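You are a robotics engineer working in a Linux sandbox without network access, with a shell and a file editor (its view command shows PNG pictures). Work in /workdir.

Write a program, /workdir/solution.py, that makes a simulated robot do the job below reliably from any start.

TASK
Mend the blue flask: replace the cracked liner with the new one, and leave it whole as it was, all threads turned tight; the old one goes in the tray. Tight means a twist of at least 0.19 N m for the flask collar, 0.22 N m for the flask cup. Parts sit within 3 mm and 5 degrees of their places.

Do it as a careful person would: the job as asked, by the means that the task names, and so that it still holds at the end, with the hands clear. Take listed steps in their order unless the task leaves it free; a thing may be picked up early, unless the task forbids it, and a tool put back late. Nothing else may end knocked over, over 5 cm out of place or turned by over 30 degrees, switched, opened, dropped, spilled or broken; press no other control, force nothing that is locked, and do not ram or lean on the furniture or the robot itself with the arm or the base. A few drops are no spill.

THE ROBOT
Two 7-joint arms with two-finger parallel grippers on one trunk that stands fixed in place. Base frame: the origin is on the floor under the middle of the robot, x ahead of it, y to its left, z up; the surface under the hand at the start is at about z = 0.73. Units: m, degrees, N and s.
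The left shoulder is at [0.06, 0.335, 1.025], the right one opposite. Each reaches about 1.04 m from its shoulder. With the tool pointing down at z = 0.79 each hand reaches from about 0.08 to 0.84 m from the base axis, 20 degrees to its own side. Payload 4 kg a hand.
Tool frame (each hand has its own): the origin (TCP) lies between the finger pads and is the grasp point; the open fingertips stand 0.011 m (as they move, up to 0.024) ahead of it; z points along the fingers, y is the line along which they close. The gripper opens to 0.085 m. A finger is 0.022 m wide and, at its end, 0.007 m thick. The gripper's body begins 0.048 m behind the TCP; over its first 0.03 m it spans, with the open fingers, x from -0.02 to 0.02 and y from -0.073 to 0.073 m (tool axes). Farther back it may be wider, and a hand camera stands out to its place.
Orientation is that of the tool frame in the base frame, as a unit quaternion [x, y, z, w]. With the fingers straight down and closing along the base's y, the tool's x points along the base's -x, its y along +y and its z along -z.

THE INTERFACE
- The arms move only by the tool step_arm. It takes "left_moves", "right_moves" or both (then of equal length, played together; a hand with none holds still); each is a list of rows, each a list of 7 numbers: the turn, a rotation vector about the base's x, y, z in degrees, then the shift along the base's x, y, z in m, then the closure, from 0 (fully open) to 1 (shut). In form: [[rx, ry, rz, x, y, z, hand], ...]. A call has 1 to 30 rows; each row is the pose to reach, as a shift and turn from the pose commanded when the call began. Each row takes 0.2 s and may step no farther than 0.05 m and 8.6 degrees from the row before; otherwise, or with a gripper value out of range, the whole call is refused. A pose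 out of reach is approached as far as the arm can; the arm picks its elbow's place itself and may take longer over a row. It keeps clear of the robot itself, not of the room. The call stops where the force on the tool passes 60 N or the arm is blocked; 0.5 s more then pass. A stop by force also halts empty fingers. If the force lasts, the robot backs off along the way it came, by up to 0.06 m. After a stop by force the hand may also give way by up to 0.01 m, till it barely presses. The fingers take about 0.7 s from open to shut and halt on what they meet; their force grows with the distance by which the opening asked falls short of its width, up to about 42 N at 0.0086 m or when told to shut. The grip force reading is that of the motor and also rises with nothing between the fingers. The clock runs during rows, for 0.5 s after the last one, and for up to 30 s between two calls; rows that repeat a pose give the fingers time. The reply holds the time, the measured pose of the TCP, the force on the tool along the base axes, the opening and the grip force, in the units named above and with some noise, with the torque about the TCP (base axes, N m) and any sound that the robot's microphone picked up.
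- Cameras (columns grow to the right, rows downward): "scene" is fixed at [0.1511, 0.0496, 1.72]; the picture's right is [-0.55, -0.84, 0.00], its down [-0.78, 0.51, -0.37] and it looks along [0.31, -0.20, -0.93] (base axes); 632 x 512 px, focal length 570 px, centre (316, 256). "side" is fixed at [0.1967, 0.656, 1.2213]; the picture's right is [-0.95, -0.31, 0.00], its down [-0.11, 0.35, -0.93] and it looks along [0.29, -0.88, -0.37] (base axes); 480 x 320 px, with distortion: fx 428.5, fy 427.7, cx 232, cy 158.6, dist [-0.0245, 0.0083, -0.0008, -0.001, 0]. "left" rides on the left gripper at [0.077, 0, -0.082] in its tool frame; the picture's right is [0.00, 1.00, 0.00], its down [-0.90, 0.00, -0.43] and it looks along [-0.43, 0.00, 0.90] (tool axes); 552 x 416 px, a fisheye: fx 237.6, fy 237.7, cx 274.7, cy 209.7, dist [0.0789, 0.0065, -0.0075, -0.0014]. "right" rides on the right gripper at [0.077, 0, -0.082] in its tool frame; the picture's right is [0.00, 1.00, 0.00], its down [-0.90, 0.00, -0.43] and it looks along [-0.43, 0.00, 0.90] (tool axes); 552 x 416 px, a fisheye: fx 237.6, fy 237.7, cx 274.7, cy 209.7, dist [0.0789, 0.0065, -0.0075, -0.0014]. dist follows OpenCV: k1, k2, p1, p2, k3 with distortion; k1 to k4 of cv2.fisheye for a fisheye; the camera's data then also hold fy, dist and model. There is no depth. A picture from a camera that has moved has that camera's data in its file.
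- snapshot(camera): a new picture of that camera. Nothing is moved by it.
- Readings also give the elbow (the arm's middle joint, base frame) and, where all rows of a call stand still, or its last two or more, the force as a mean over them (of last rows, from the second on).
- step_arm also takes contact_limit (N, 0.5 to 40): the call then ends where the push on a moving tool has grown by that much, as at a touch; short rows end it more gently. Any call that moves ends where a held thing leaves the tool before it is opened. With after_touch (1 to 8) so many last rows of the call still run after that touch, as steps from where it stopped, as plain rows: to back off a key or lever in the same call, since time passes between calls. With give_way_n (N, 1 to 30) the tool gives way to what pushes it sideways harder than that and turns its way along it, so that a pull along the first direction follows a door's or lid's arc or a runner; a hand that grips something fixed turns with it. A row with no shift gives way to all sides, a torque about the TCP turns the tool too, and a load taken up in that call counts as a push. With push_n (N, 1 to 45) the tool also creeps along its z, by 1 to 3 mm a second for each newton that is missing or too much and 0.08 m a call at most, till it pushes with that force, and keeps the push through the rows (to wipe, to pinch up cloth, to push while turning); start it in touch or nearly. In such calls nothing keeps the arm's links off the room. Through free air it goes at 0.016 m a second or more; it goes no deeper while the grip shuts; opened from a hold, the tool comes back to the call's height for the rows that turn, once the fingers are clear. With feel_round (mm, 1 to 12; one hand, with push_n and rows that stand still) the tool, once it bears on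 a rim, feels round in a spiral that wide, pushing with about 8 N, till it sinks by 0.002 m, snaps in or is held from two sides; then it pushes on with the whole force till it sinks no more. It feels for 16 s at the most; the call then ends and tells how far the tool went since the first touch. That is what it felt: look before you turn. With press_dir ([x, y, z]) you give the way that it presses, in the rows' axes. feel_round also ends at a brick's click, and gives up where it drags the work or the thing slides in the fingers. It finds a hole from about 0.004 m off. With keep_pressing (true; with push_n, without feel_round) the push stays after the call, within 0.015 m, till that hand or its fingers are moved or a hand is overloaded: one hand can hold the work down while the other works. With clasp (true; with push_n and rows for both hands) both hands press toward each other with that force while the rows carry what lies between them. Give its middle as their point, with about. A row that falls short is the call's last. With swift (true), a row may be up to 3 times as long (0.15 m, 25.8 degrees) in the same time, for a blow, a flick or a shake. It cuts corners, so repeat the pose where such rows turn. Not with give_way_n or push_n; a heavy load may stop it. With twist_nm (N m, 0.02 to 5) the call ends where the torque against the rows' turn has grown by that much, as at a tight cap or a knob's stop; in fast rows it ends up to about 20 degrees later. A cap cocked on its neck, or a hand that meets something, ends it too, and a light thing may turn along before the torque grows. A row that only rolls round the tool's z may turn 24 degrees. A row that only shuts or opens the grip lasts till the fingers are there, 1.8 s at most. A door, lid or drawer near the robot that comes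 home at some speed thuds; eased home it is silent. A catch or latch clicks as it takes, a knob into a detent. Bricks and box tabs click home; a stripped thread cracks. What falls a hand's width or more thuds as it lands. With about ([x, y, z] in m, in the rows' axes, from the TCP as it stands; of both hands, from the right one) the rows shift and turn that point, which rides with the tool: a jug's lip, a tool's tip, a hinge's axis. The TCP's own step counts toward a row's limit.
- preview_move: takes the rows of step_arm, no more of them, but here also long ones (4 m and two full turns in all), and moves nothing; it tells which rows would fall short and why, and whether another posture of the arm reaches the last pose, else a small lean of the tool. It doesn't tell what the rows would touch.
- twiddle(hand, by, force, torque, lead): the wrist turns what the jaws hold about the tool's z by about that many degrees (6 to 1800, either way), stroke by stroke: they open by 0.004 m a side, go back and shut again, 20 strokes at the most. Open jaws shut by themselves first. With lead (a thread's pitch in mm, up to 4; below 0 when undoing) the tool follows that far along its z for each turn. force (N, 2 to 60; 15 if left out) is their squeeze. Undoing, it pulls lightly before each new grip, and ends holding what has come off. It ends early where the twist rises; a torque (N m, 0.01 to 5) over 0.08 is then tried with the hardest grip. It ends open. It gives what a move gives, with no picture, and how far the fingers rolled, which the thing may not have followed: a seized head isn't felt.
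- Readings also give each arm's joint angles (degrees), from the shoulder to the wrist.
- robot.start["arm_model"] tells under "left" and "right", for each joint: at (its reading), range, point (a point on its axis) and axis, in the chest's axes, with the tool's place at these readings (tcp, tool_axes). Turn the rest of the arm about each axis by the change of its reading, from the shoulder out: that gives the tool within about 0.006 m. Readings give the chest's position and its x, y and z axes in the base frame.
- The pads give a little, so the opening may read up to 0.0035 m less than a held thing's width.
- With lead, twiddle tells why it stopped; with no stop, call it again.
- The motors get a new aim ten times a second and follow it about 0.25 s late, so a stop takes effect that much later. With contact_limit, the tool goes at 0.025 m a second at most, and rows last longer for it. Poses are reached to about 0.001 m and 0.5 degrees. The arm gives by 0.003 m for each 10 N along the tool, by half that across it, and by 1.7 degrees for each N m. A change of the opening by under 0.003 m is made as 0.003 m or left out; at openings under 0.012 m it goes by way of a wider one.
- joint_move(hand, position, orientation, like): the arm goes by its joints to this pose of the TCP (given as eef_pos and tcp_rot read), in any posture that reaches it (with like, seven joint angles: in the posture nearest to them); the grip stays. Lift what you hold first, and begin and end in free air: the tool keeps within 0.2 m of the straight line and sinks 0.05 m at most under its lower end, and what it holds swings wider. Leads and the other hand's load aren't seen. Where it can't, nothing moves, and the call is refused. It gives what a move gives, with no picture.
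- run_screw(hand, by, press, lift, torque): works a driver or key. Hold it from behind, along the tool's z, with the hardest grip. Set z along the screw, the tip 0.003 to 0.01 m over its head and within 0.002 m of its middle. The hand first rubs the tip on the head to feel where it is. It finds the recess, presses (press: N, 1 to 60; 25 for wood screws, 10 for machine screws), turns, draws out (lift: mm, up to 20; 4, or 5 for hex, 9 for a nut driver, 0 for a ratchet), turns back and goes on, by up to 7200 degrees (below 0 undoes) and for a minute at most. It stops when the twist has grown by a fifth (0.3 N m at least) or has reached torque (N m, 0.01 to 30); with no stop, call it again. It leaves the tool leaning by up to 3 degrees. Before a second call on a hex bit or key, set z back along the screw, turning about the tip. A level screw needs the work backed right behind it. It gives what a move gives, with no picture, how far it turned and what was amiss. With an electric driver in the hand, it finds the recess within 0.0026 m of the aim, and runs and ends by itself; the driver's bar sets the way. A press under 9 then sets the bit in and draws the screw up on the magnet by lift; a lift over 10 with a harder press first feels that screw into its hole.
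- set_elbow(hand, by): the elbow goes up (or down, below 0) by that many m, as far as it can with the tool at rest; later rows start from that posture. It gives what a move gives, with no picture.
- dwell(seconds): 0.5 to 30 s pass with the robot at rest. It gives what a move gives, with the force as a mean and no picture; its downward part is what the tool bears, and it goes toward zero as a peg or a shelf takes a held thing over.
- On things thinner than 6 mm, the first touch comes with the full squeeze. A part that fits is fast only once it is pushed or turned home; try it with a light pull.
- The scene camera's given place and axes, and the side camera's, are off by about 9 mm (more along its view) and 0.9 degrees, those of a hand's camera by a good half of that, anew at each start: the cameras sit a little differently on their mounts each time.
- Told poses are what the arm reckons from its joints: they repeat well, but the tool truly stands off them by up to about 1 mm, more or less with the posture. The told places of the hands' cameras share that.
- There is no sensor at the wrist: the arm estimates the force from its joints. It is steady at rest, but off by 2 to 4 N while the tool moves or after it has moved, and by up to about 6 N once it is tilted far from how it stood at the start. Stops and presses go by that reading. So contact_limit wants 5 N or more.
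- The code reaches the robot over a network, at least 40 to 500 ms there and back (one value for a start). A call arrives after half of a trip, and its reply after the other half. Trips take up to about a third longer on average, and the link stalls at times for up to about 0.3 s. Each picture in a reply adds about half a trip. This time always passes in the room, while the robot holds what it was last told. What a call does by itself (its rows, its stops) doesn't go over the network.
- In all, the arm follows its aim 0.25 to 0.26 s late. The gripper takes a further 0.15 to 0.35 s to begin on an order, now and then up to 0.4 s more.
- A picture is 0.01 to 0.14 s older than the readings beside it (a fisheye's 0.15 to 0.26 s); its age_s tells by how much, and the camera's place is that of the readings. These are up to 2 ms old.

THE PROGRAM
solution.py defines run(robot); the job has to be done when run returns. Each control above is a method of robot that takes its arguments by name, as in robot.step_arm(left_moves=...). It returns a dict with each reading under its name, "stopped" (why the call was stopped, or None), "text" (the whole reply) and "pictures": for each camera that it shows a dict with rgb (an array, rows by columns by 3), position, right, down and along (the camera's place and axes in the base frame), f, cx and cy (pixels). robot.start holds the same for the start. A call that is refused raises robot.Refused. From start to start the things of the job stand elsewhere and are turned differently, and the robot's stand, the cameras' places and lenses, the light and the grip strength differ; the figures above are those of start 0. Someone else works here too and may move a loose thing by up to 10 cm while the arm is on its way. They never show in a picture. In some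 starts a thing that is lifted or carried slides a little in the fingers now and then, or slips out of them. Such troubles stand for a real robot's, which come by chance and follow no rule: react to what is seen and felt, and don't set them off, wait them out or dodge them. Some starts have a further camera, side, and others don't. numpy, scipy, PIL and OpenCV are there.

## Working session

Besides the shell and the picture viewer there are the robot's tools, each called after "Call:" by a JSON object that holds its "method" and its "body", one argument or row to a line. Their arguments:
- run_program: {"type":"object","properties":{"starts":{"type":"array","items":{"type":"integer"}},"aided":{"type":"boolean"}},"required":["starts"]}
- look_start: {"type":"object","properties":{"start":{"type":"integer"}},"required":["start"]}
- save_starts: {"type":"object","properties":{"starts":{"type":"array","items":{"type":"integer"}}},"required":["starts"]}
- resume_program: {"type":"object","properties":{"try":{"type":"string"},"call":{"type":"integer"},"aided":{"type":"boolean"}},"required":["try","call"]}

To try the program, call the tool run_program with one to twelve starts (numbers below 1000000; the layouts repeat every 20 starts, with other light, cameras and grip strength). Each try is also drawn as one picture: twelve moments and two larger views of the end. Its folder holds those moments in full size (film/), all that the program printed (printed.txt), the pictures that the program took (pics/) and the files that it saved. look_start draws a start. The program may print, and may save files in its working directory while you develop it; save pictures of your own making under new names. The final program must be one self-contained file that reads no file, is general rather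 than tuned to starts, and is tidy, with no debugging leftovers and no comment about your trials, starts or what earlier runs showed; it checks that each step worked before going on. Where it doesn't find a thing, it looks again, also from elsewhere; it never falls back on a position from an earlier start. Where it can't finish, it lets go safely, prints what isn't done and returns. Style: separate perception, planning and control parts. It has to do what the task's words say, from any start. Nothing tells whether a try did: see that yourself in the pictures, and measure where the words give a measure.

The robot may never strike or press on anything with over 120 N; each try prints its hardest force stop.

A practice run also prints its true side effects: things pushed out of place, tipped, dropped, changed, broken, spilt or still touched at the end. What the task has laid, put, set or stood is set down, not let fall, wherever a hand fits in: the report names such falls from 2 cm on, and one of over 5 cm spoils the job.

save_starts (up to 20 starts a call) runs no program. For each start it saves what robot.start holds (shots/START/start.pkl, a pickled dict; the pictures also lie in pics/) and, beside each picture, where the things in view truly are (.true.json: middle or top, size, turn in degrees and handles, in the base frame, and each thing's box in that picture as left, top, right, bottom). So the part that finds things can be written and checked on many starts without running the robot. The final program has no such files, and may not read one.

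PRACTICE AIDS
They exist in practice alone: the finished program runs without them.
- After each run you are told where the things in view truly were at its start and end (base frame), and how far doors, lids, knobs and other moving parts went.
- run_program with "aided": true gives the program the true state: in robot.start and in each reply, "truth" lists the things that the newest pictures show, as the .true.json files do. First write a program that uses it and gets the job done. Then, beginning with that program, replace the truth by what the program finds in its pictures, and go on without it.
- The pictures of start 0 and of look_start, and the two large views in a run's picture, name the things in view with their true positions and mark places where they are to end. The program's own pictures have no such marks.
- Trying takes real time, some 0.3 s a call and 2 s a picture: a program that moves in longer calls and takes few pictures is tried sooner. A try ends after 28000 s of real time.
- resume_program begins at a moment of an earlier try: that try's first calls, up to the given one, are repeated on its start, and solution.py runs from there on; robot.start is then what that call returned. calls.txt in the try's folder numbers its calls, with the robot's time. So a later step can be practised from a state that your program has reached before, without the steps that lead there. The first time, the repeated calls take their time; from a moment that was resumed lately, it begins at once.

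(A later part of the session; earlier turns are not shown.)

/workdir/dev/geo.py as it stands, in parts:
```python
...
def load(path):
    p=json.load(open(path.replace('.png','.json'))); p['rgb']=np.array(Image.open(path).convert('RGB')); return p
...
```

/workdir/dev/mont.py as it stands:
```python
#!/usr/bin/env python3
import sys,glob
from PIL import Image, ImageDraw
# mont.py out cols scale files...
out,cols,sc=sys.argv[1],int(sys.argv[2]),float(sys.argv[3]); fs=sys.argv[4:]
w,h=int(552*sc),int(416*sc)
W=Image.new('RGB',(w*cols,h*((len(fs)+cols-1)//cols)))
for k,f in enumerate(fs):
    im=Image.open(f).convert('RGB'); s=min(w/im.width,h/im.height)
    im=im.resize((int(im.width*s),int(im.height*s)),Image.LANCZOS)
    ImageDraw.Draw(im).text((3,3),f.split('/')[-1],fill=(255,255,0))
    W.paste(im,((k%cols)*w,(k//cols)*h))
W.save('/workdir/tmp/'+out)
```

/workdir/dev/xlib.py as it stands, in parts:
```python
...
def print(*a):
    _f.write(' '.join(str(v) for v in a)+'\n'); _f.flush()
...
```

```bash
cd /workdir; for f in dev/e*.py; do echo "=== $f"; cat $f; done | head -400
```

```text
=== dev/e1.py
def run(robot):
    x=X(robot)
    c=np.array(x.thing('flask casing')['centre'])
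    r=x.snap('right'); print(r.keys()); print(r['text']); print(r['truth'])
    # holder
    x.go('left',[c[0],c[1]+0.16,1.05],down(90))
    R=side(-90,5)
    x.go('left',[c[0],c[1]+0.13,0.95],R)
    x.note(x.last,'pre',full=True); print(x.last.keys(), x.last['pictures'].keys())
    x.go('left',[c[0],c[1]+0.11,0.805],R)
    x.snap('left','side','scene')
    x.go('left',[c[0],c[1],0.805],R,step=0.015)
    x.snap('left')
    x.grip('left',1)
    x.note(x.last,'held',full=True)
    x.snap('left','side','scene',truth=True)
    x.go('right',[c[0],c[1],1.02],down(60))
    x.note(x.last,'above',full=True)
    x.snap('right')
    x.go('right',[c[0],c[1],0.908],down(60),step=0.015)
    x.snap('right','left','side')
    x.grip('right',1)
    x.snap('right','left','side',truth=True)
    for i in range(4):
        x.rel('right',w=[0,0,10],astep=5)
    x.snap('right','left','side',truth=True)
=== dev/e10.py
def run(robot):
    x=X(robot,{'left':1.,'right':0.68})
    c=np.array([0.4160,0.1046]); D=down(-20)
    def tr(*names):
        r=robot.snapshot(camera='left'); r2=robot.snapshot(camera='right')
        o={t['name']:t for t in r['truth']+r2['truth']}
        print('>>',[(n,o[n]['centre'],o[n]['tilt'],o[n]['yaw']) for n in names if n in o])
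    def probe(name,offs,z0,z1,R):
        for o in offs:
            x.go('right',[c[0]+o[0]/1000,c[1]+o[1]/1000,z0],R,step=0.01); x.go('right',[c[0]+o[0]/1000,c[1]+o[1]/1000,z0],R)
            p0=x.pos('right')
            r=x.rel('right',[0,0,z1-z0],contact_limit=6,step=0.002)
            print('>>',name,o,'from',np.round((p0[:2]-c)*1000,1),'to',np.round((x.pos('right')[:2]-c)*1000,1),'z',x.pos('right')[2],bool(r['stopped']),r['right_wrist_force'])
            if o is offs[-1]: break
            x.go('right',[*x.pos('right')[:2],z0],step=0.01)
    probe('liner',[(0,1.5),(0,-2.5),(0,3.5),(2.5,0),(-3.5,0),(0,-4.5),(0,0)],1.066,1.046,D)
    x.go('right',[c[0],c[1],0.93],D,step=0.01)
    x.go('right',[c[0],c[1],0.905],D,contact_limit=8,step=0.005)
    x.grip('right',0.3)
    x.go('right',[c[0],c[1],1.0],D,g=0.3)
    def fetch(p,z,zz,g=0):
        x.go('right',[*p,1.0],D,g=g); x.go('right',[*p,z+0.04],D); x.go('right',[*p,z],D,step=0.01); x.grip('right',1)
        x.go('right',[*p,zz],D); x.go('right',[*c,zz],D)
    def screw(name,z):
        x.go('right',R=down(-20))
        for k in range(7):
            r=x.rel('right',[0,0,0],[0,0,-150],astep=5,tag='turn',push_n=5,twist_nm=0.25)
            print('>> turn',x.pos('right'),r['right_ft_torque'],r['left_ft_torque'],r['stopped']); tr(name,'flask casing')
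            if r['stopped']: break
            x.grip('right',0.05)
            x.rel('right',w=[0,0,150],astep=20,tag='back'); x.go('right',[*c,z],down(-20))
            x.grip('right',1)
        for k in range(3):
            r=x.rel('right',[0,0,0],[0,0,-20],astep=1,tag='turn',twist_nm=0.2)
            print('>> tight',r['right_ft_torque'],r['left_ft_torque'],r['stopped'],r['text'].split('\n')[-1]); tr(name,'flask casing')
        x.grip('right',0.0); print('>> open',x.last['right_ft_torque'],x.last['left_ft_torque'])
        x.go('right',[*c,1.0],D)
    fetch((0.52,-0.02),0.755,0.96)
    x.go('right',[*c,0.945],D); tr('flask collar')
    probe('collar',[(0,1.5),(0,-2.5),(0,3.5),(2.5,0),(-3.5,0),(0,0)],0.942,0.895,D)
    tr('flask collar')
    screw('flask collar',0.896)
    fetch((0.43,-0.021),0.7645,0.97,0.3)
    x.go('right',[*c,0.952],D); tr('flask stopper','new liner')
    probe('stopper',[(0,1.5),(0,-2.5),(0,3.5),(2.5,0),(-3.5,0),(0,0)],0.951,0.925,D)
    x.grip('right',0.3); x.go('right',[*c,1.0],D); tr('flask stopper','new liner')
    fetch((0.30,-0.049),0.776,0.99)
    x.go('right',[*c,0.93],D,step=0.01); tr('flask cup')
    probe('cup',[(0,1.5),(0,-2.5),(0,3.5),(2.5,0),(0,0)],0.933,0.900,D)
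    tr('flask cup')
    screw('flask cup',0.905)
=== dev/e2.py
def run(robot):
    x=X(robot,{'left':1.,'right':0.})
    c=np.array([0.416,0.104])
    x.go('right',[c[0],c[1],1.02],down(-90))
    x.go('right',[c[0],c[1],0.900],down(-90),step=0.015)
    for i in range(6):
        r=x.note(robot.twiddle(hand='right',by=-180,force=30,torque=0.6,lead=-3),'twiddle','right')
        print(r['right_joint angles'])
        x.snap('left',truth=True)
        if r['right_finger_gap']<0.068: break
    x.note(r,'end',full=True)
=== dev/e3.py
def run(robot):
    x=X(robot,{'left':1.,'right':1.})
    c=np.array([0.416,0.104])
    x.go('right',[c[0],c[1],0.925],down(50),step=0.004)
    x.snap('left',truth=True)
    x.go('right',[c[0],c[1],1.0],down(50),step=0.015)
    x.snap('left','right',truth=True)
    x.go('right',[0.30,-0.05,1.0],down(-20))
    x.go('right',[0.30,-0.05,0.80],down(-20))
    x.go('right',[0.30,-0.05,0.76],down(-20),contact_limit=6,step=0.005)
    x.grip('right',0)
    x.go('right',[0.30,-0.05,0.9],down(-20))
    x.snap('right','scene',truth=True)
    x.go('right',[0.30,-0.05,1.0],down(-20))
    x.go('right',[c[0],c[1],1.0],down(-20))
    x.snap('right','left',truth=True)
    x.go('right',[c[0],c[1],0.95],down(-20))
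    x.snap('right',truth=True)
=== dev/e4.py
def run(robot):
    x=X(robot,{'left':1.,'right':0.})
    c=np.array([0.4165,0.1035])
    x.go('right',[c[0],c[1],0.932],down(-20),g=0.3,step=0.01)
    x.grip('right',1)
    for i in range(10):
        x.rel('right',[0,0,0.002]); print('   left F',x.last['left_wrist_force'],x.last['left_eef_pos'])
    x.snap('left',truth=('stop','casing','crack'))
    x.go('right',[c[0],c[1],1.0],down(-20))
    x.snap('right',truth=('stop','casing'))
    x.go('right',[0.43,-0.02,1.0],down(-20))
    x.go('right',[0.43,-0.02,0.785],down(-20))
    x.go('right',[0.43,-0.02,0.755],down(-20),contact_limit=6,step=0.005)
    x.grip('right',0.3)
    x.go('right',[0.43,-0.02,0.85],down(-20),g=0.3)
    x.snap('right',truth=('stop',))
    x.go('right',[0.43,-0.02,1.0],down(-20),g=0)
    x.go('right',[c[0],c[1],1.0],down(-160))
    x.snap('right','left',truth=('collar','crack'))
    x.go('right',[c[0],c[1],0.892],down(-160),step=0.015)
    for k in range(5):
        x.grip('right',1)
        for j in range(2):
            x.rel('right',[0,0,0.001],[0,0,90],astep=10,tag='turn')
        x.rel('right',[0,0,0.003],tag='pull'); print('   left F',x.last['left_wrist_force'],x.last['left_eef_pos'])
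        x.snap('left',truth=('collar','casing'))
        if x.last['right_wrist_force'][2]>-2.0: break
        x.rel('right',[0,0,-0.003],tag='unpull')
        x.grip('right',0.15)
        x.rel('right',w=[0,0,-180],astep=20,tag='back')
=== dev/e5.py
def run(robot):
    x=X(robot,{'left':1.,'right':1.})
    c=np.array([0.4165,0.1035]); D=down(-20)
    x.go('right',[c[0],c[1],0.92],down(20),step=0.004)
    x.snap('left')
    x.go('right',[c[0],c[1],1.0],down(20),step=0.02)
    x.snap('right','left',truth=('collar',))
    x.go('right',[0.52,-0.02,1.0],D)
    x.go('right',[0.52,-0.02,0.775],D)
    x.go('right',[0.52,-0.02,0.745],D,contact_limit=6,step=0.005)
    x.grip('right',0.0)
    x.go('right',[0.52,-0.02,0.85],D)
    x.snap('right',truth=('collar',))
    x.go('right',[0.52,-0.02,1.0],D)
    x.go('right',[c[0],c[1],1.0],D)
    x.snap('right',truth=('crack',))
    x.go('right',[c[0],c[1],0.918],D,g=0.3,step=0.015)
    x.grip('right',0.68)
    x.snap('right','left',truth=('crack',))
    x.go('right',[c[0],c[1],0.94],D,step=0.005)
    x.go('right',[c[0],c[1],1.07],D,step=0.02)
    x.snap('right','left',truth=('crack',))
    x.go('right',[c[0],c[1],1.10],D,step=0.02)
    x.go('right',[0.515,-0.19,1.10],D)
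    x.go('right',[0.515,-0.19,0.935],D)
    x.go('right',[0.515,-0.19,0.905],D,contact_limit=6,step=0.005)
    x.grip('right',0.3)
    x.go('right',[0.515,-0.19,1.0],D)
    x.snap('right',truth=('crack',))
    x.go('right',[c[0],c[1],1.0],D)
    x.snap('right','left',truth=('casing',))
    x.go('right',[0.551,0.118,1.0],D)
    x.snap('right',truth=('new',))
    x.go('right',[0.551,0.118,0.91],D,step=0.015)
    x.grip('right',0.68)
    x.go('right',[0.551,0.118,1.07],D,step=0.02)
    x.go('right',[c[0],c[1],1.07],D,step=0.02)
    x.snap('right','left',truth=('new',))
=== dev/e6.py
def run(robot):
    x=X(robot,{'left':1.,'right':0.68})
    c=np.array([0.4162,0.1043]); D=down(-20)
    x.go('right',[c[0],c[1],1.064],D)
    x.snap('left',truth=('new','casing'))
    x.go('right',[c[0],c[1],1.04],D,contact_limit=6,step=0.003)
    x.go('right',[c[0],c[1],0.905],D,contact_limit=8,step=0.005)
    x.grip('right',0.3)
    x.go('right',[c[0],c[1],1.0],D,g=0.3)
    x.snap('left',truth=('new','casing'))
    x.go('right',[0.52,-0.02,1.0],D,g=0)
    x.go('right',[0.52,-0.02,0.80],D)
    x.go('right',[0.52,-0.02,0.755],D,step=0.01)
    x.grip('right',1)
    x.go('right',[0.52,-0.02,0.96],D)
    x.go('right',[c[0],c[1],0.96],down(20))
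    x.go('right',[c[0],c[1],0.942],down(20),step=0.005)
    x.snap('left',truth=('collar','casing'))
    x.go('right',[c[0],c[1],0.89],down(20),contact_limit=5,step=0.003)
    x.snap('left',truth=('collar','casing'))
    for k in range(4):
        for j in range(2):
            r=x.rel('right',[0,0,0],[0,0,-90],astep=10,tag='turn',push_n=5,twist_nm=0.3)
            if r['stopped']: break
        x.snap('left',truth=('collar',))
        if r['stopped'] or k==3: break
        x.grip('right',0.15)
        x.rel('right',w=[0,0,180],astep=20,tag='back')
        x.grip('right',1)
=== dev/e7.py
def run(robot):
    x=X(robot,{'left':1.,'right':1.})
    x.grip('right',0.15)
    x.go('right',[0.4162,0.1046,0.893],down(0),astep=7)
    x.grip('right',1)
    x.note(robot.dwell(seconds=1),'dwell',full=True)
    for i in range(4):
        x.note(robot.dwell(seconds=0.5),'dwell','right')
    for j in range(30):
        r=x.rel('right',[0,0,0],[0,0,-2],tag='turn')
        print('      left T',r['left_ft_torque'],np.round(Rot.from_matrix(x.rot('left')@side(-90,5).T).as_rotvec(degrees=True),1))
        if j%2==1:
            r=robot.snapshot(camera='left'); print('      ',[(t['name'],t['yaw']) for t in r['truth'] if t['name'] in ('flask collar','flask casing')])
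=== dev/e8.py
def run(robot):
    x=X(robot)
    K={h:Kin(robot.start['arm_model'][h],np.array(robot.start['chest position'])) for h in ('left','right')}
    def el(h): print('     elbow',x.last[h+'_elbow'],x.last[h+'_joint angles'])
    def jm(h,p,R,sw,q0):
        q,e,pts=K[h].ik(np.array(p),R,sw,q0,-1 if h=='right' else 1); print(q,e,pts[3])
        x.note(robot.joint_move(hand=h,position=list(map(float,p)),orientation=list(map(float,Rot.from_matrix(R).as_quat())),like=list(map(float,q))),'jm',h); el(h)
    x.go('left',[0.42,0.42,1.15])
    cam=np.array(robot.start['pictures']['scene']['position'])
    p=np.array([0.30,0.06,1.22]); y=cam-(p-[0,0.12,0]); y/=np.linalg.norm(y); z=np.array([0,1.,0]); z-=y*(y@z); z/=np.linalg.norm(z)
    y=-y
    R=np.column_stack([np.cross(y,z),y,z])
    jm('right',p,R,0,[0,50,0,110,90,-90,0]); x.snap('scene')
    R2=R@Rot.from_euler('z',90,degrees=True).as_matrix()
    x.go('right',p,R2); el('right'); x.snap('scene')
    x.grip('right',0.3); x.snap('scene'); x.grip('right',0.)
    R=side(90,0)
    jm('right',[0.33,0.05,1.05],R,0,[0,50,0,110,90,-90,0])
    for z in (0.98,0.91,0.85):
        x.go('right',[0.30,0.05,z],R); el('right')
    x.go('right',[0.27,0.15,0.85],R); el('right')
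    x.go('right',[0.27,0.25,0.83],R); el('right')
    x.go('right',[0.27,0.25,0.76],R,contact_limit=5,step=0.004); el('right')
    x.snap('side','scene','left')
    x.rel('right',[0,0,0.03])
    x.note(robot.set_elbow(hand='right',by=0.1),'elbow','right'); el('right')
=== dev/e9.py
def run(robot):
    x=X(robot)
    def T(tag):
        r=robot.snapshot(camera='left')
        o={t['name']:(t['centre'],t['tilt']) for t in r['truth'] if t['name'] in ('new liner','flask casing','tray') and 'centre' in t}
        print('   ',tag,o, 'rel', np.round(np.array(o['new liner'][0])-x.pos('left'),4) if 'new liner' in o else None); return o
    o={t['name']:(t['centre'],t['tilt']) for t in robot.start['truth'] if 'centre' in t}
    print('start',{k:v for k,v in o.items() if k in ('new liner','flask casing','tray')})
    x.go('right',[0.35,-0.22,1.15])
    D=down(30)
    for k in range(2):
        for j in range(3):
            c=o['new liner'][0]
            x.go('left',[c[0],c[1],1.0],D,g=0.3)
            o=T('above')
            if 'new liner' not in o or o['new liner'][1]>3: return
            if np.hypot(*(np.array(o['new liner'][0])-c)[:2])<0.003: break
        x.go('left',[c[0],c[1],0.91],D,step=0.015); T('at')
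        x.grip('left',1.0)
        x.rel('left',[0,0,0.04],step=0.01); T('lifted')
        x.rel('left',[0,0,0.06],step=0.02); T('high')
        x.rel('left',[0,0.06,0],[0,0,40],step=0.02); T('carried')
        x.rel('left',[0,-0.06,0],[0,0,-40],step=0.02); T('back')
        x.go('left',[c[0],c[1],0.93],D,step=0.02); T('low')
        x.go('left',[c[0],c[1],0.90],D,contact_limit=5,step=0.005)
        x.grip('left',0.3)
        x.go('left',[c[0],c[1],1.0],D); o=T('left')
        if 'new liner' not in o or o['new liner'][1]>3: return
```

```bash
cd /workdir; ls runs/011_start9 runs/011_start9/pics | head -150; cat runs/011_start9/calls.txt | head -30; python dev/mont.py a.png 4 0.9 shots/{0,1,2,3,4,5,6,7,8,9,10,11}/pics/*scene.png
```

```text
runs/011_start9:
calls.txt
film
film.png
log.txt
pics
printed.txt
solution.py

runs/011_start9/pics:
163_left.json
163_left.png
205_left.json
205_left.png
206_right.json
206_right.png
233_left.json
233_left.png
234_right.json
234_right.png
237_left.json
237_left.png
238_right.json
238_right.png
245_left.json
245_left.png
246_right.json
246_right.png
253_left.json
253_left.png
254_right.json
254_right.png
260_left.json
260_left.png
261_right.json
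261_right.png
268_left.json
268_left.png
269_right.json
269_right.png
271_left.json
271_left.png
272_right.json
272_right.png
274_left.json
274_left.png
275_right.json
275_right.png
277_left.json
277_left.png
278_right.json
278_right.png
289_left.json
289_left.png
290_right.json
290_right.png
317_left.json
317_left.png
318_right.json
318_right.png
327_left.json
327_left.png
328_right.json
328_right.png
349_left.json
349_left.png
350_right.json
350_right.png
353_left.json
353_left.png
354_right.json
354_right.png
361_left.json
361_left.png
362_right.json
362_right.png
364_left.json
364_left.png
365_right.json
365_right.png
367_left.json
367_left.png
368_right.json
368_right.png
370_left.json
370_left.png
371_right.json
371_right.png
1 0.1 s snapshot
2 3.2 s step_arm
3 6.4 s step_arm
4 8.0 s step_arm
5 8.0 s snapshot
6 8.1 s snapshot
7 8.2 s snapshot
8 10.4 s step_arm
9 10.5 s snapshot
10 12.5 s step_arm
11 12.5 s snapshot
12 12.6 s snapshot
13 12.7 s snapshot
14 15.9 s step_arm
15 18.3 s step_arm
16 44.1 s twiddle
17 44.1 s snapshot
18 69.0 s twiddle
19 69.1 s snapshot
20 95.0 s twiddle
21 95.1 s snapshot
22 104.4 s twiddle
23 105.6 s step_arm
24 105.6 s snapshot
25 107.2 s step_arm
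26 107.3 s snapshot
27 107.4 s snapshot
28 110.0 s step_arm
29 111.8 s step_arm
30 113.7 s step_arm
```

View /workdir/tmp/a.png

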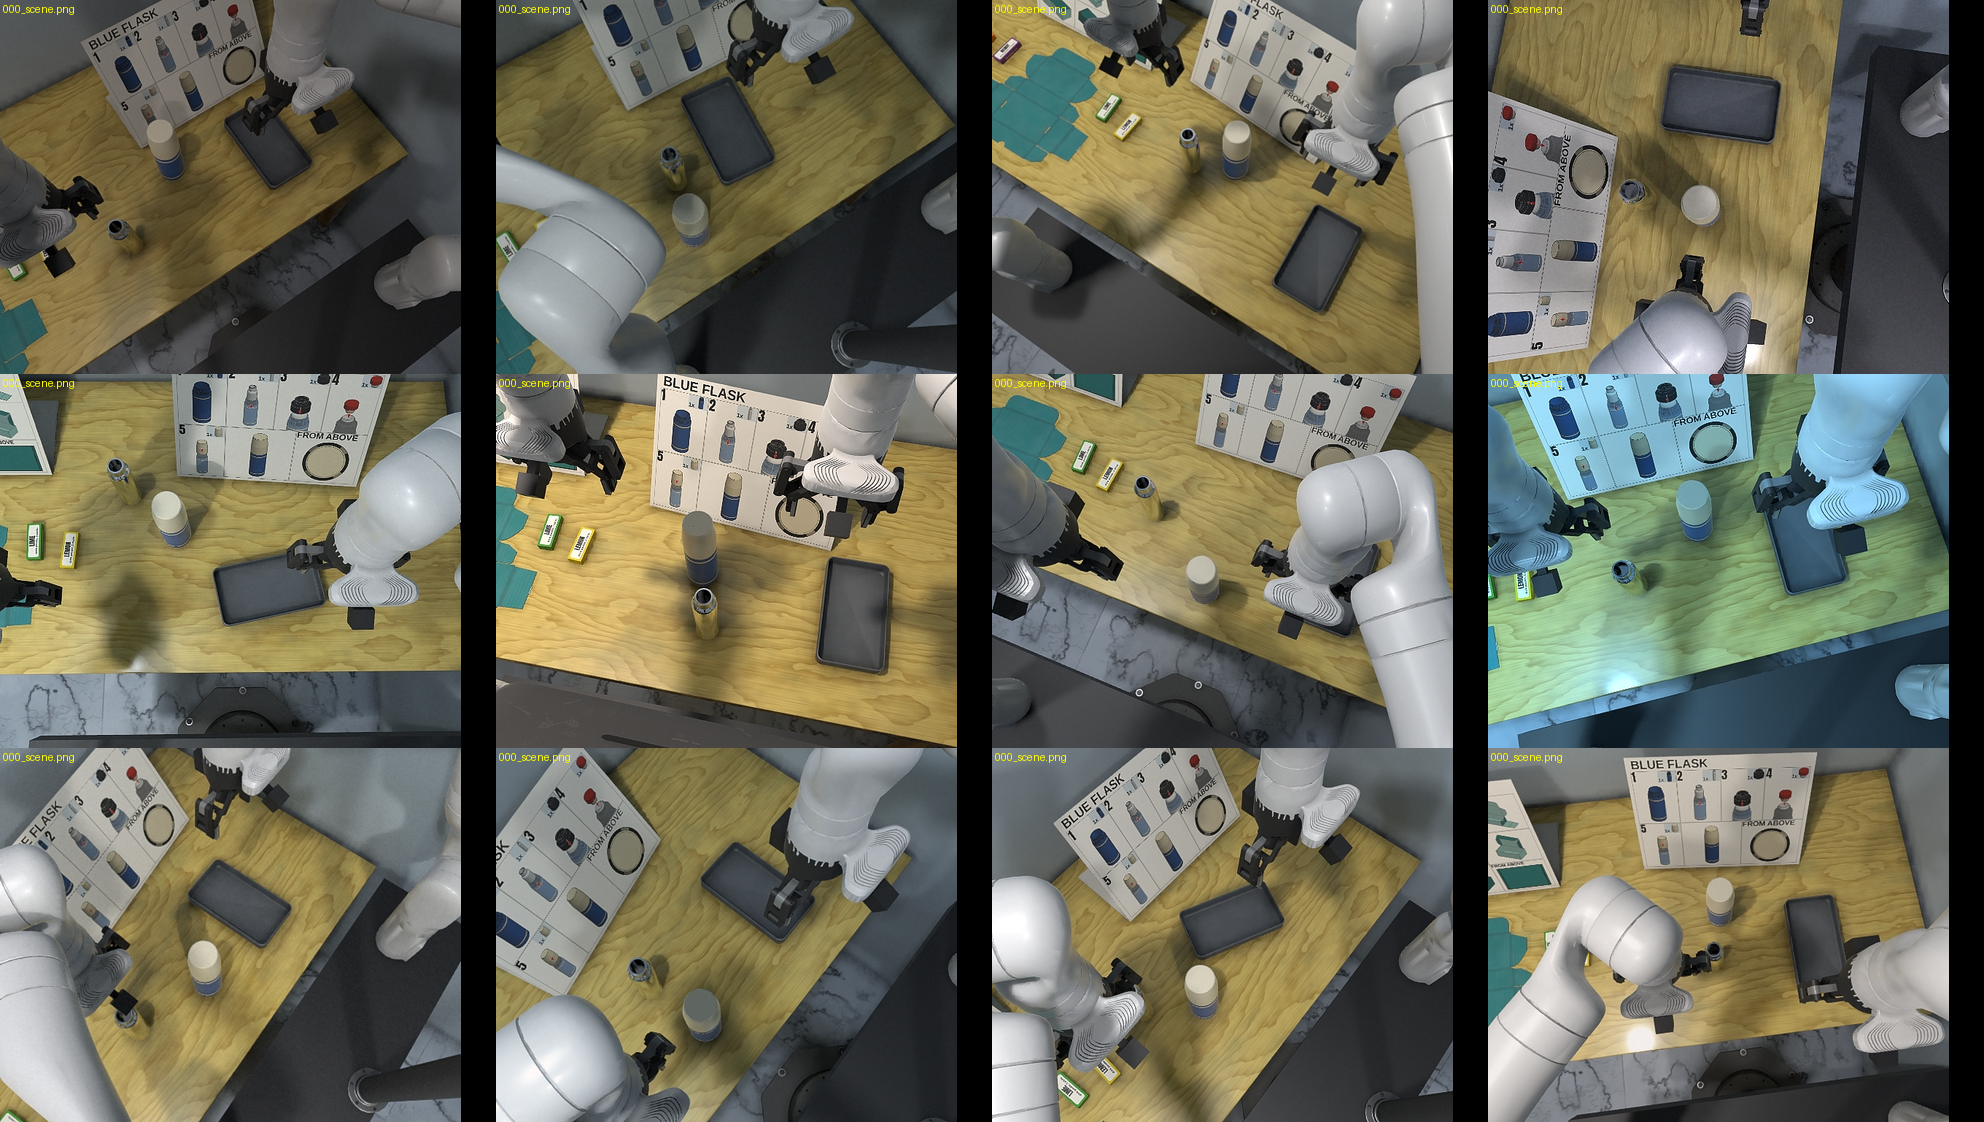

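```bash
cd /workdir; ls runs/00[2-6]_start9/pics/*.png | tr '\n' ' '; python dev/mont.py a.png 5 0.72 $(ls runs/00[2-6]_start9/pics/*right.png | head -25); python dev/mont.py b.png 5 0.72 $(ls runs/00[2-6]_start9/pics/*left.png | head -25)
```

```text
runs/002_start9/pics/000_left.png runs/002_start9/pics/000_right.png runs/002_start9/pics/000_scene.png runs/002_start9/pics/000_side.png runs/002_start9/pics/001_right.png runs/002_start9/pics/006_left.png runs/002_start9/pics/007_side.png runs/002_start9/pics/008_scene.png runs/002_start9/pics/010_left.png runs/002_start9/pics/012_left.png runs/002_start9/pics/013_side.png runs/002_start9/pics/014_scene.png runs/002_start9/pics/016_right.png runs/002_start9/pics/018_right.png runs/002_start9/pics/019_left.png runs/002_start9/pics/020_side.png runs/002_start9/pics/023_right.png runs/002_start9/pics/024_left.png runs/002_start9/pics/025_side.png runs/002_start9/pics/030_right.png runs/002_start9/pics/031_left.png runs/002_start9/pics/032_side.png runs/003_start9/pics/016_scene.png runs/003_start9/pics/022_left.png runs/003_start9/pics/025_left.png runs/003_start9/pics/028_left.png runs/003_start9/pics/031_left.png runs/004_start9/pics/034_left.png runs/004_start9/pics/036_left.png runs/004_start9/pics/037_right.png runs/004_start9/pics/045_right.png runs/004_start9/pics/046_scene.png runs/004_start9/pics/049_right.png runs/004_start9/pics/050_left.png runs/004_start9/pics/052_right.png runs/005_start9/pics/068_left.png runs/005_start9/pics/070_right.png runs/005_start9/pics/077_right.png runs/005_start9/pics/081_right.png runs/005_start9/pics/082_left.png runs/005_start9/pics/089_left.png runs/005_start9/pics/098_left.png runs/005_start9/pics/107_left.png runs/005_start9/pics/116_left.png runs/006_start9/pics/119_left.png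 runs/006_start9/pics/121_right.png runs/006_start9/pics/122_left.png runs/006_start9/pics/129_right.png runs/006_start9/pics/132_right.png runs/006_start9/pics/136_right.png runs/006_start9/pics/137_left.png runs/006_start9/pics/140_right.png runs/006_start9/pics/141_left.png runs/006_start9/pics/149_right.png runs/006_start9/pics/151_right.png runs/006_start9/pics/152_left.png runs/006_start9/pics/154_right.png runs/006_start9/pics/160_right.png runs/006_start9/pics/161_left.png 
```

View /workdir/tmp/a.png

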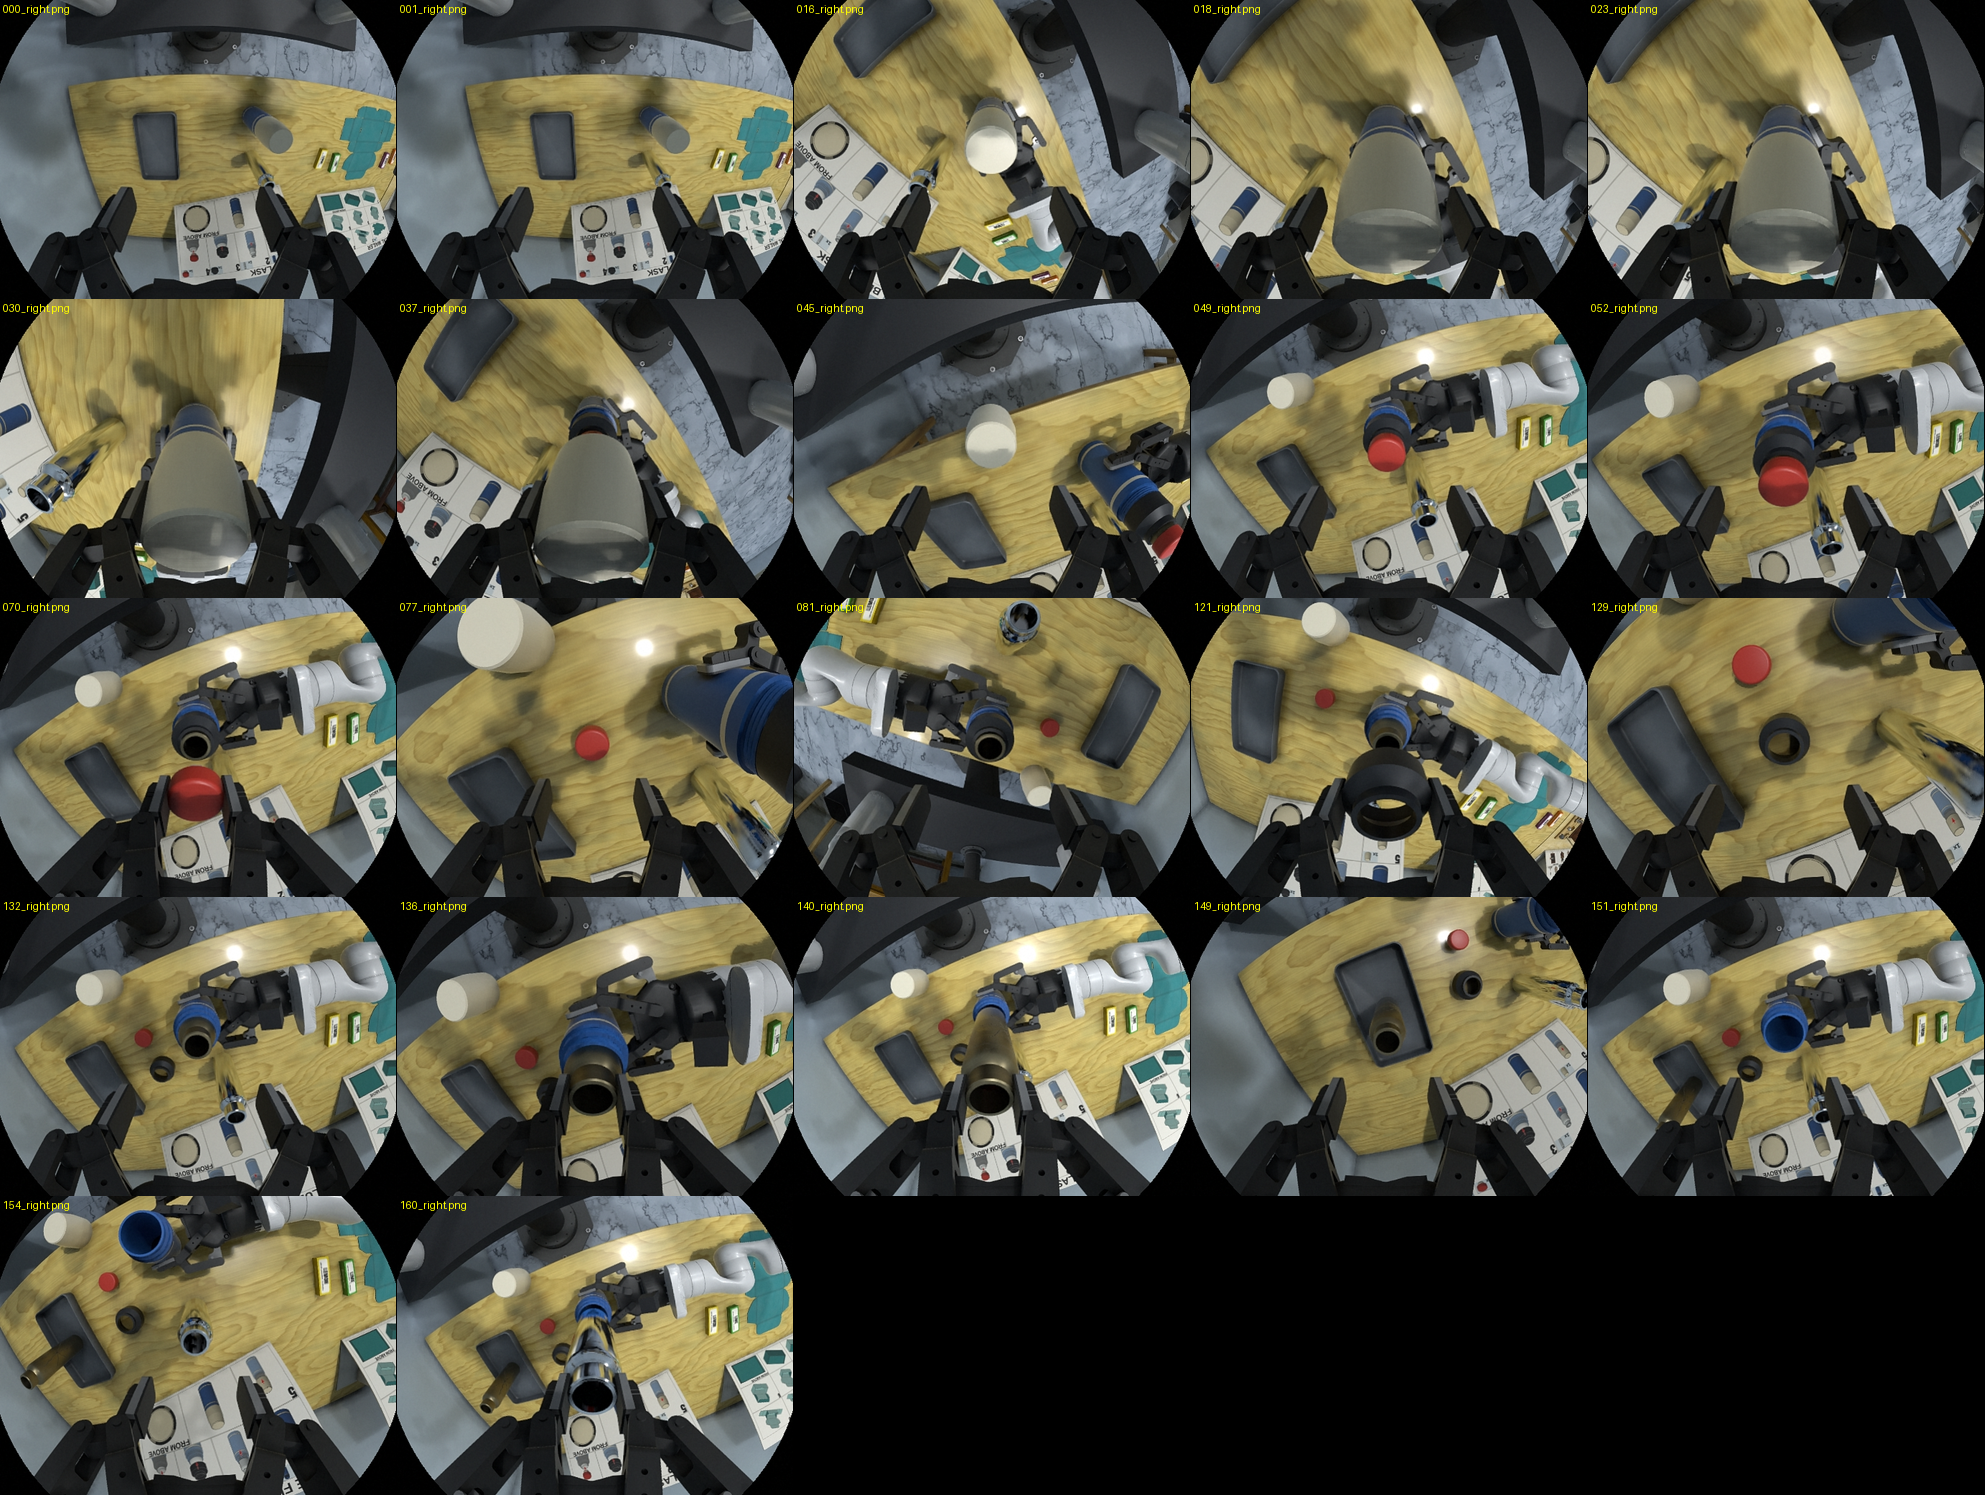

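View /workdir/tmp/b.png

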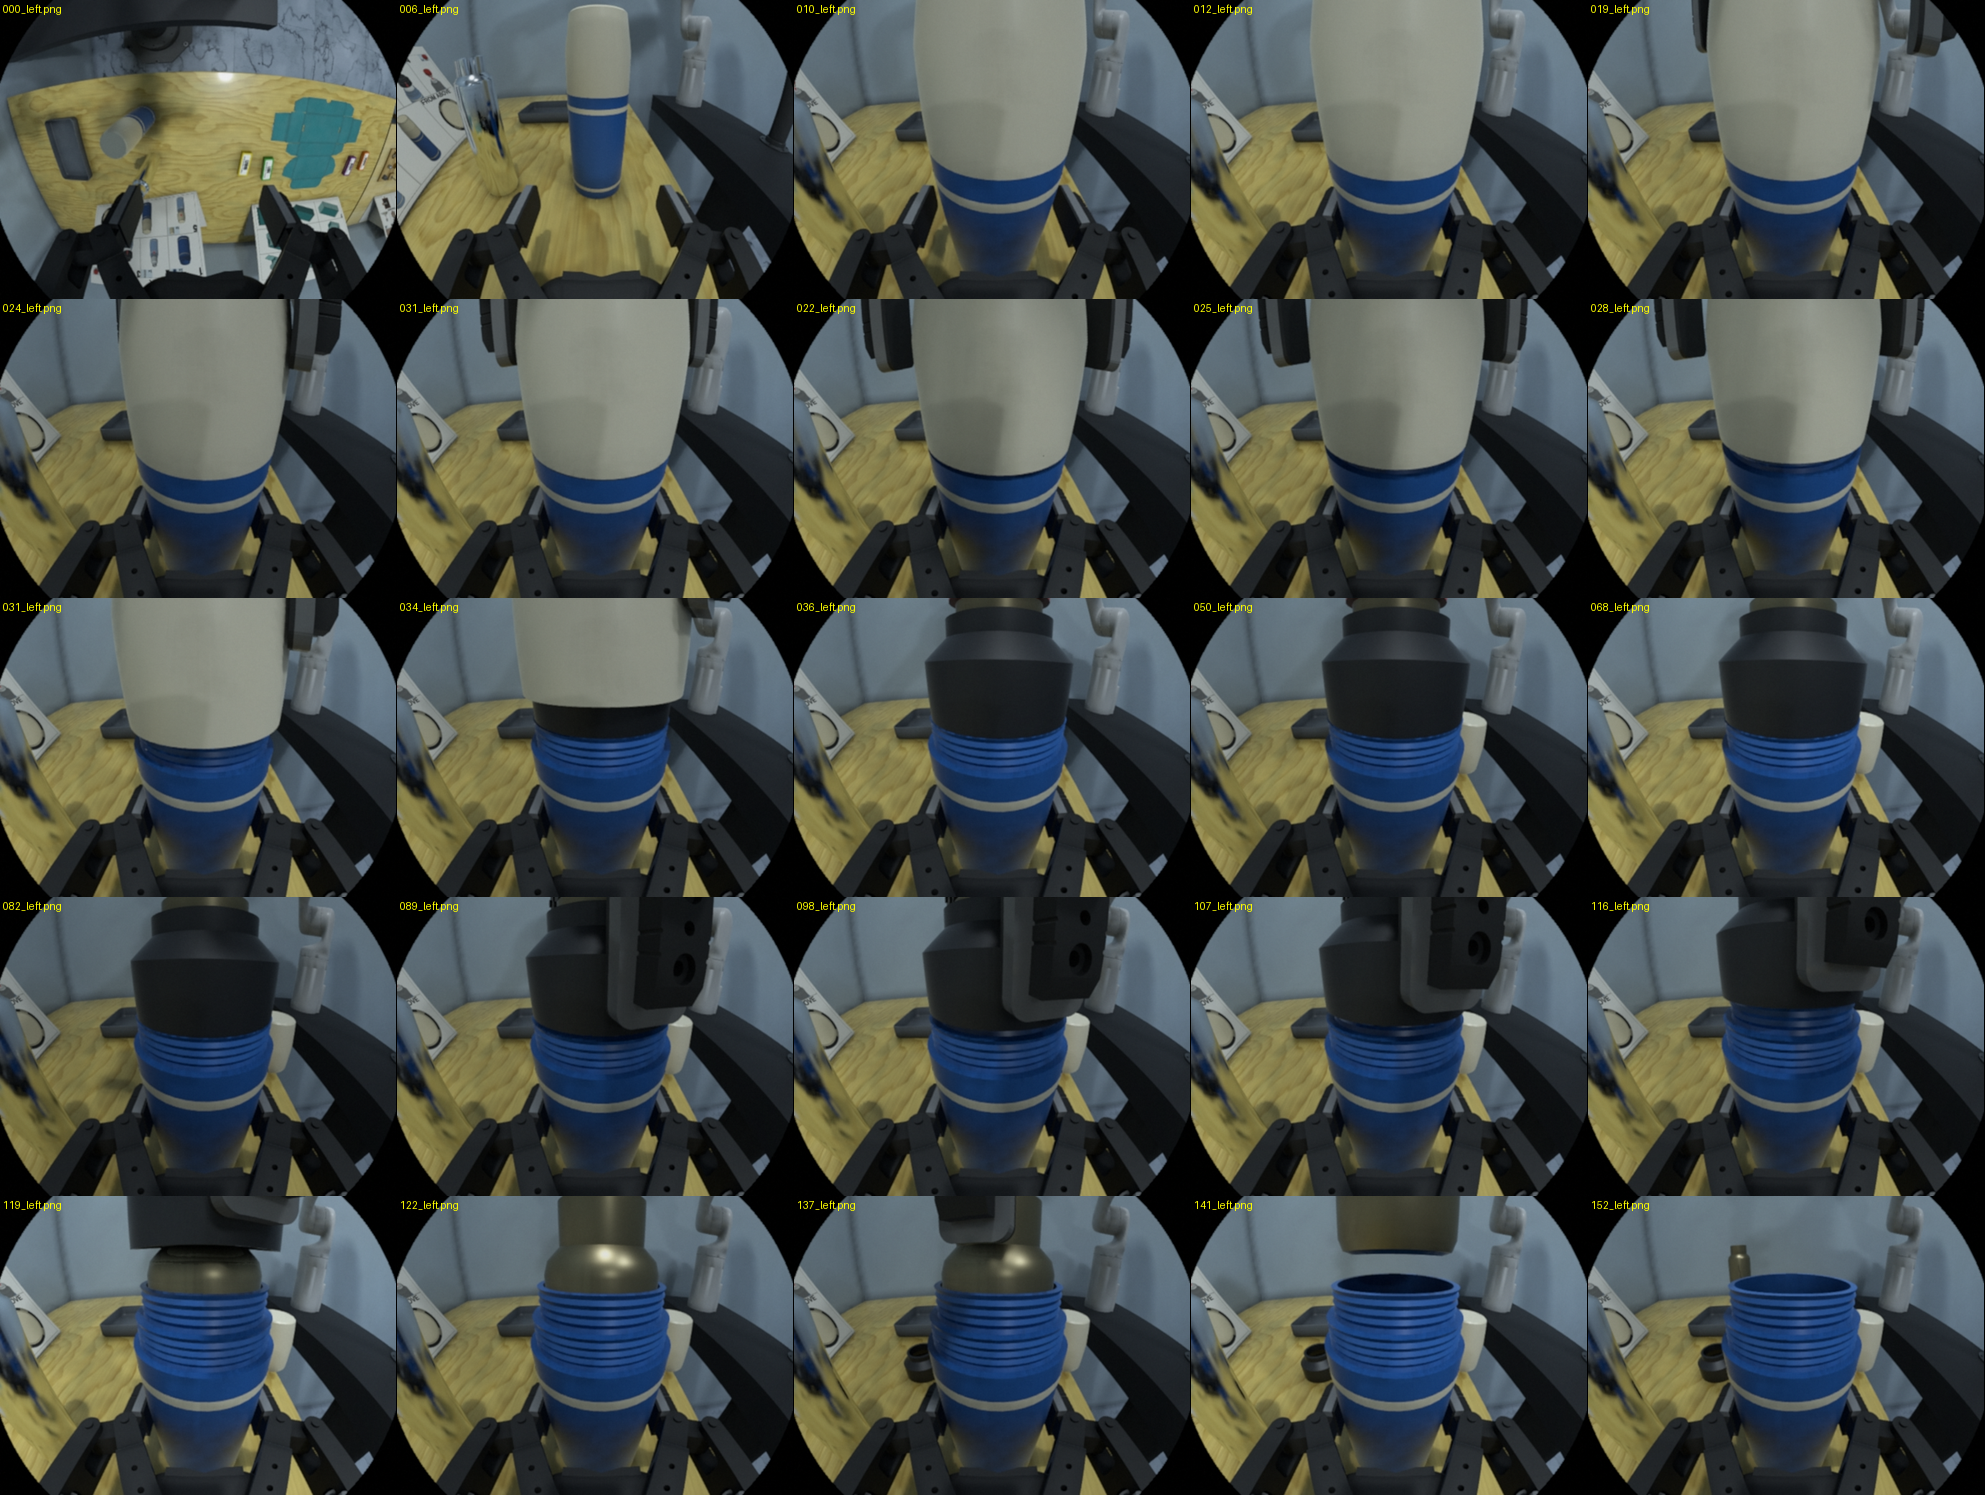

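```bash
cd /workdir; ls shots/0 shots/0/pics; python - <<'E'
import json,glob,pickle,numpy as np
for s in range(20):
    T={}
    for f in glob.glob(f'shots/{s}/pics/*.true.json'):
        d=json.load(open(f))
        d=d if isinstance(d,list) else d.get('things',d)
        for t in d:
            if 'centre' in t: T.setdefault(t['name'],[]); 
            if 'centre' in t and not any(u['centre']==t['centre'] for u in T[t['name']]): T[t['name']].append(t)
    g=lambda n:' '.join(f"({t['centre'][0]:.3f},{t['centre'][1]:.3f}|{t['yaw']:.0f})" for t in T.get(n,[]))
    st=pickle.load(open(f'shots/{s}/start.pkl','rb'))
    print(s,'F',g('flask casing'),'N',g('new liner'),'T',g('tray'),'L',g('leaflet'), 'sz',T['flask casing'][0]['size'],T['new liner'][0]['size'],T['tray'][0]['size'], np.round(st['left_eef_pos'],2),np.round(st['right_eef_pos'],2))
    if s==0: print({k:v[0] for k,v in T.items()})
E
```

```text
shots/0:
pics
start.pkl

shots/0/pics:
000_left.json
000_left.png
000_left.true.json
000_right.json
000_right.png
000_right.true.json
000_scene.json
000_scene.png
000_scene.true.json
000_side.json
000_side.png
000_side.true.json
0 F (0.593,-0.050|-63) N (0.469,0.129|-103) T (0.515,-0.290|-90) L  sz [0.065, 0.065, 0.15] [0.046, 0.046, 0.174] [0.13, 0.23, 0.03] [0.43 0.17 1.12] [ 0.41 -0.21  1.11]
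{'flask casing': {'name': 'flask casing', 'centre': [0.593, -0.05, 0.805], 'size': [0.065, 0.065, 0.15], 'yaw': -63.0, 'tilt': 0, 'foot_top_z': [0.73, 0.88], 'box': [140, 180, 174, 242]}, 'new liner': {'name': 'new liner', 'centre': [0.469, 0.129, 0.817], 'size': [0.046, 0.046, 0.174], 'yaw': -103.0, 'tilt': 0, 'foot_top_z': [0.73, 0.904], 'box': [159, 202, 192, 308]}, 'flask cup': {'name': 'flask cup', 'centre': [0.593, -0.05, 0.896], 'size': [0.065, 0.065, 0.08], 'yaw': -63.0, 'tilt': 0, 'foot_top_z': [0.856, 0.936], 'box': [139, 138, 173, 186]}, 'tray': {'name': 'tray', 'centre': [0.515, -0.29, 0.745], 'size': [0.13, 0.23, 0.03], 'yaw': -90.0, 'tilt': 0, 'foot_top_z': [0.73, 0.76], 'box': [181, 167, 280, 208]}, 'lemon box': {'name': 'lemon box', 'centre': [0.565, 0.305, 0.739], 'size': [0.082, 0.032, 0.018], 'yaw': -4.0, 'tilt': 0, 'foot_top_z': [0.73, 0.748]}}
1 F (0.311,0.143|-142) N (0.428,0.115|-56) T (0.464,-0.040|83) L  sz [0.065, 0.065, 0.15] [0.046, 0.046, 0.174] [0.13, 0.23, 0.03] [0.48 0.4  1.1 ] [ 0.37 -0.05  1.16]
2 F (0.514,0.096|-117) N (0.464,0.196|-163) T (0.415,-0.190|-90) L (0.750,0.125|-96) sz [0.065, 0.065, 0.15] [0.046, 0.046, 0.174] [0.13, 0.23, 0.03] [0.47 0.27 1.08] [ 0.45 -0.11  1.14]
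3 F (0.468,-0.076|-37) N (0.589,-0.082|-54) T (0.465,-0.290|-90) L (0.755,0.014|-88) sz [0.065, 0.065, 0.15] [0.046, 0.046, 0.174] [0.13, 0.23, 0.03] [0.45 0.08 1.06] [ 0.42 -0.34  1.12]
4 F (0.604,0.167|-80) N (0.696,0.273|-92) T (0.477,-0.038|-168) L  sz [0.065, 0.065, 0.15] [0.046, 0.046, 0.174] [0.13, 0.23, 0.03] [0.41 0.36 1.08] [ 0.45 -0.1   1.13]
5 F (0.453,0.132|-162) N (0.330,0.096|-113) T (0.415,-0.190|-90) L  sz [0.065, 0.065, 0.15] [0.046, 0.046, 0.174] [0.13, 0.23, 0.03] [0.37 0.27 1.14] [ 0.37 -0.07  1.17]
6 F (0.438,0.033|-127) N (0.569,0.217|-35) T (0.565,-0.240|-90) L  sz [0.065, 0.065, 0.15] [0.046, 0.046, 0.174] [0.13, 0.23, 0.03] [0.34 0.16 1.18] [ 0.44 -0.13  1.11]Traceback (most recent call last):
  File "<stdin>", line 12, in <module>
KeyError: 'tray'
```

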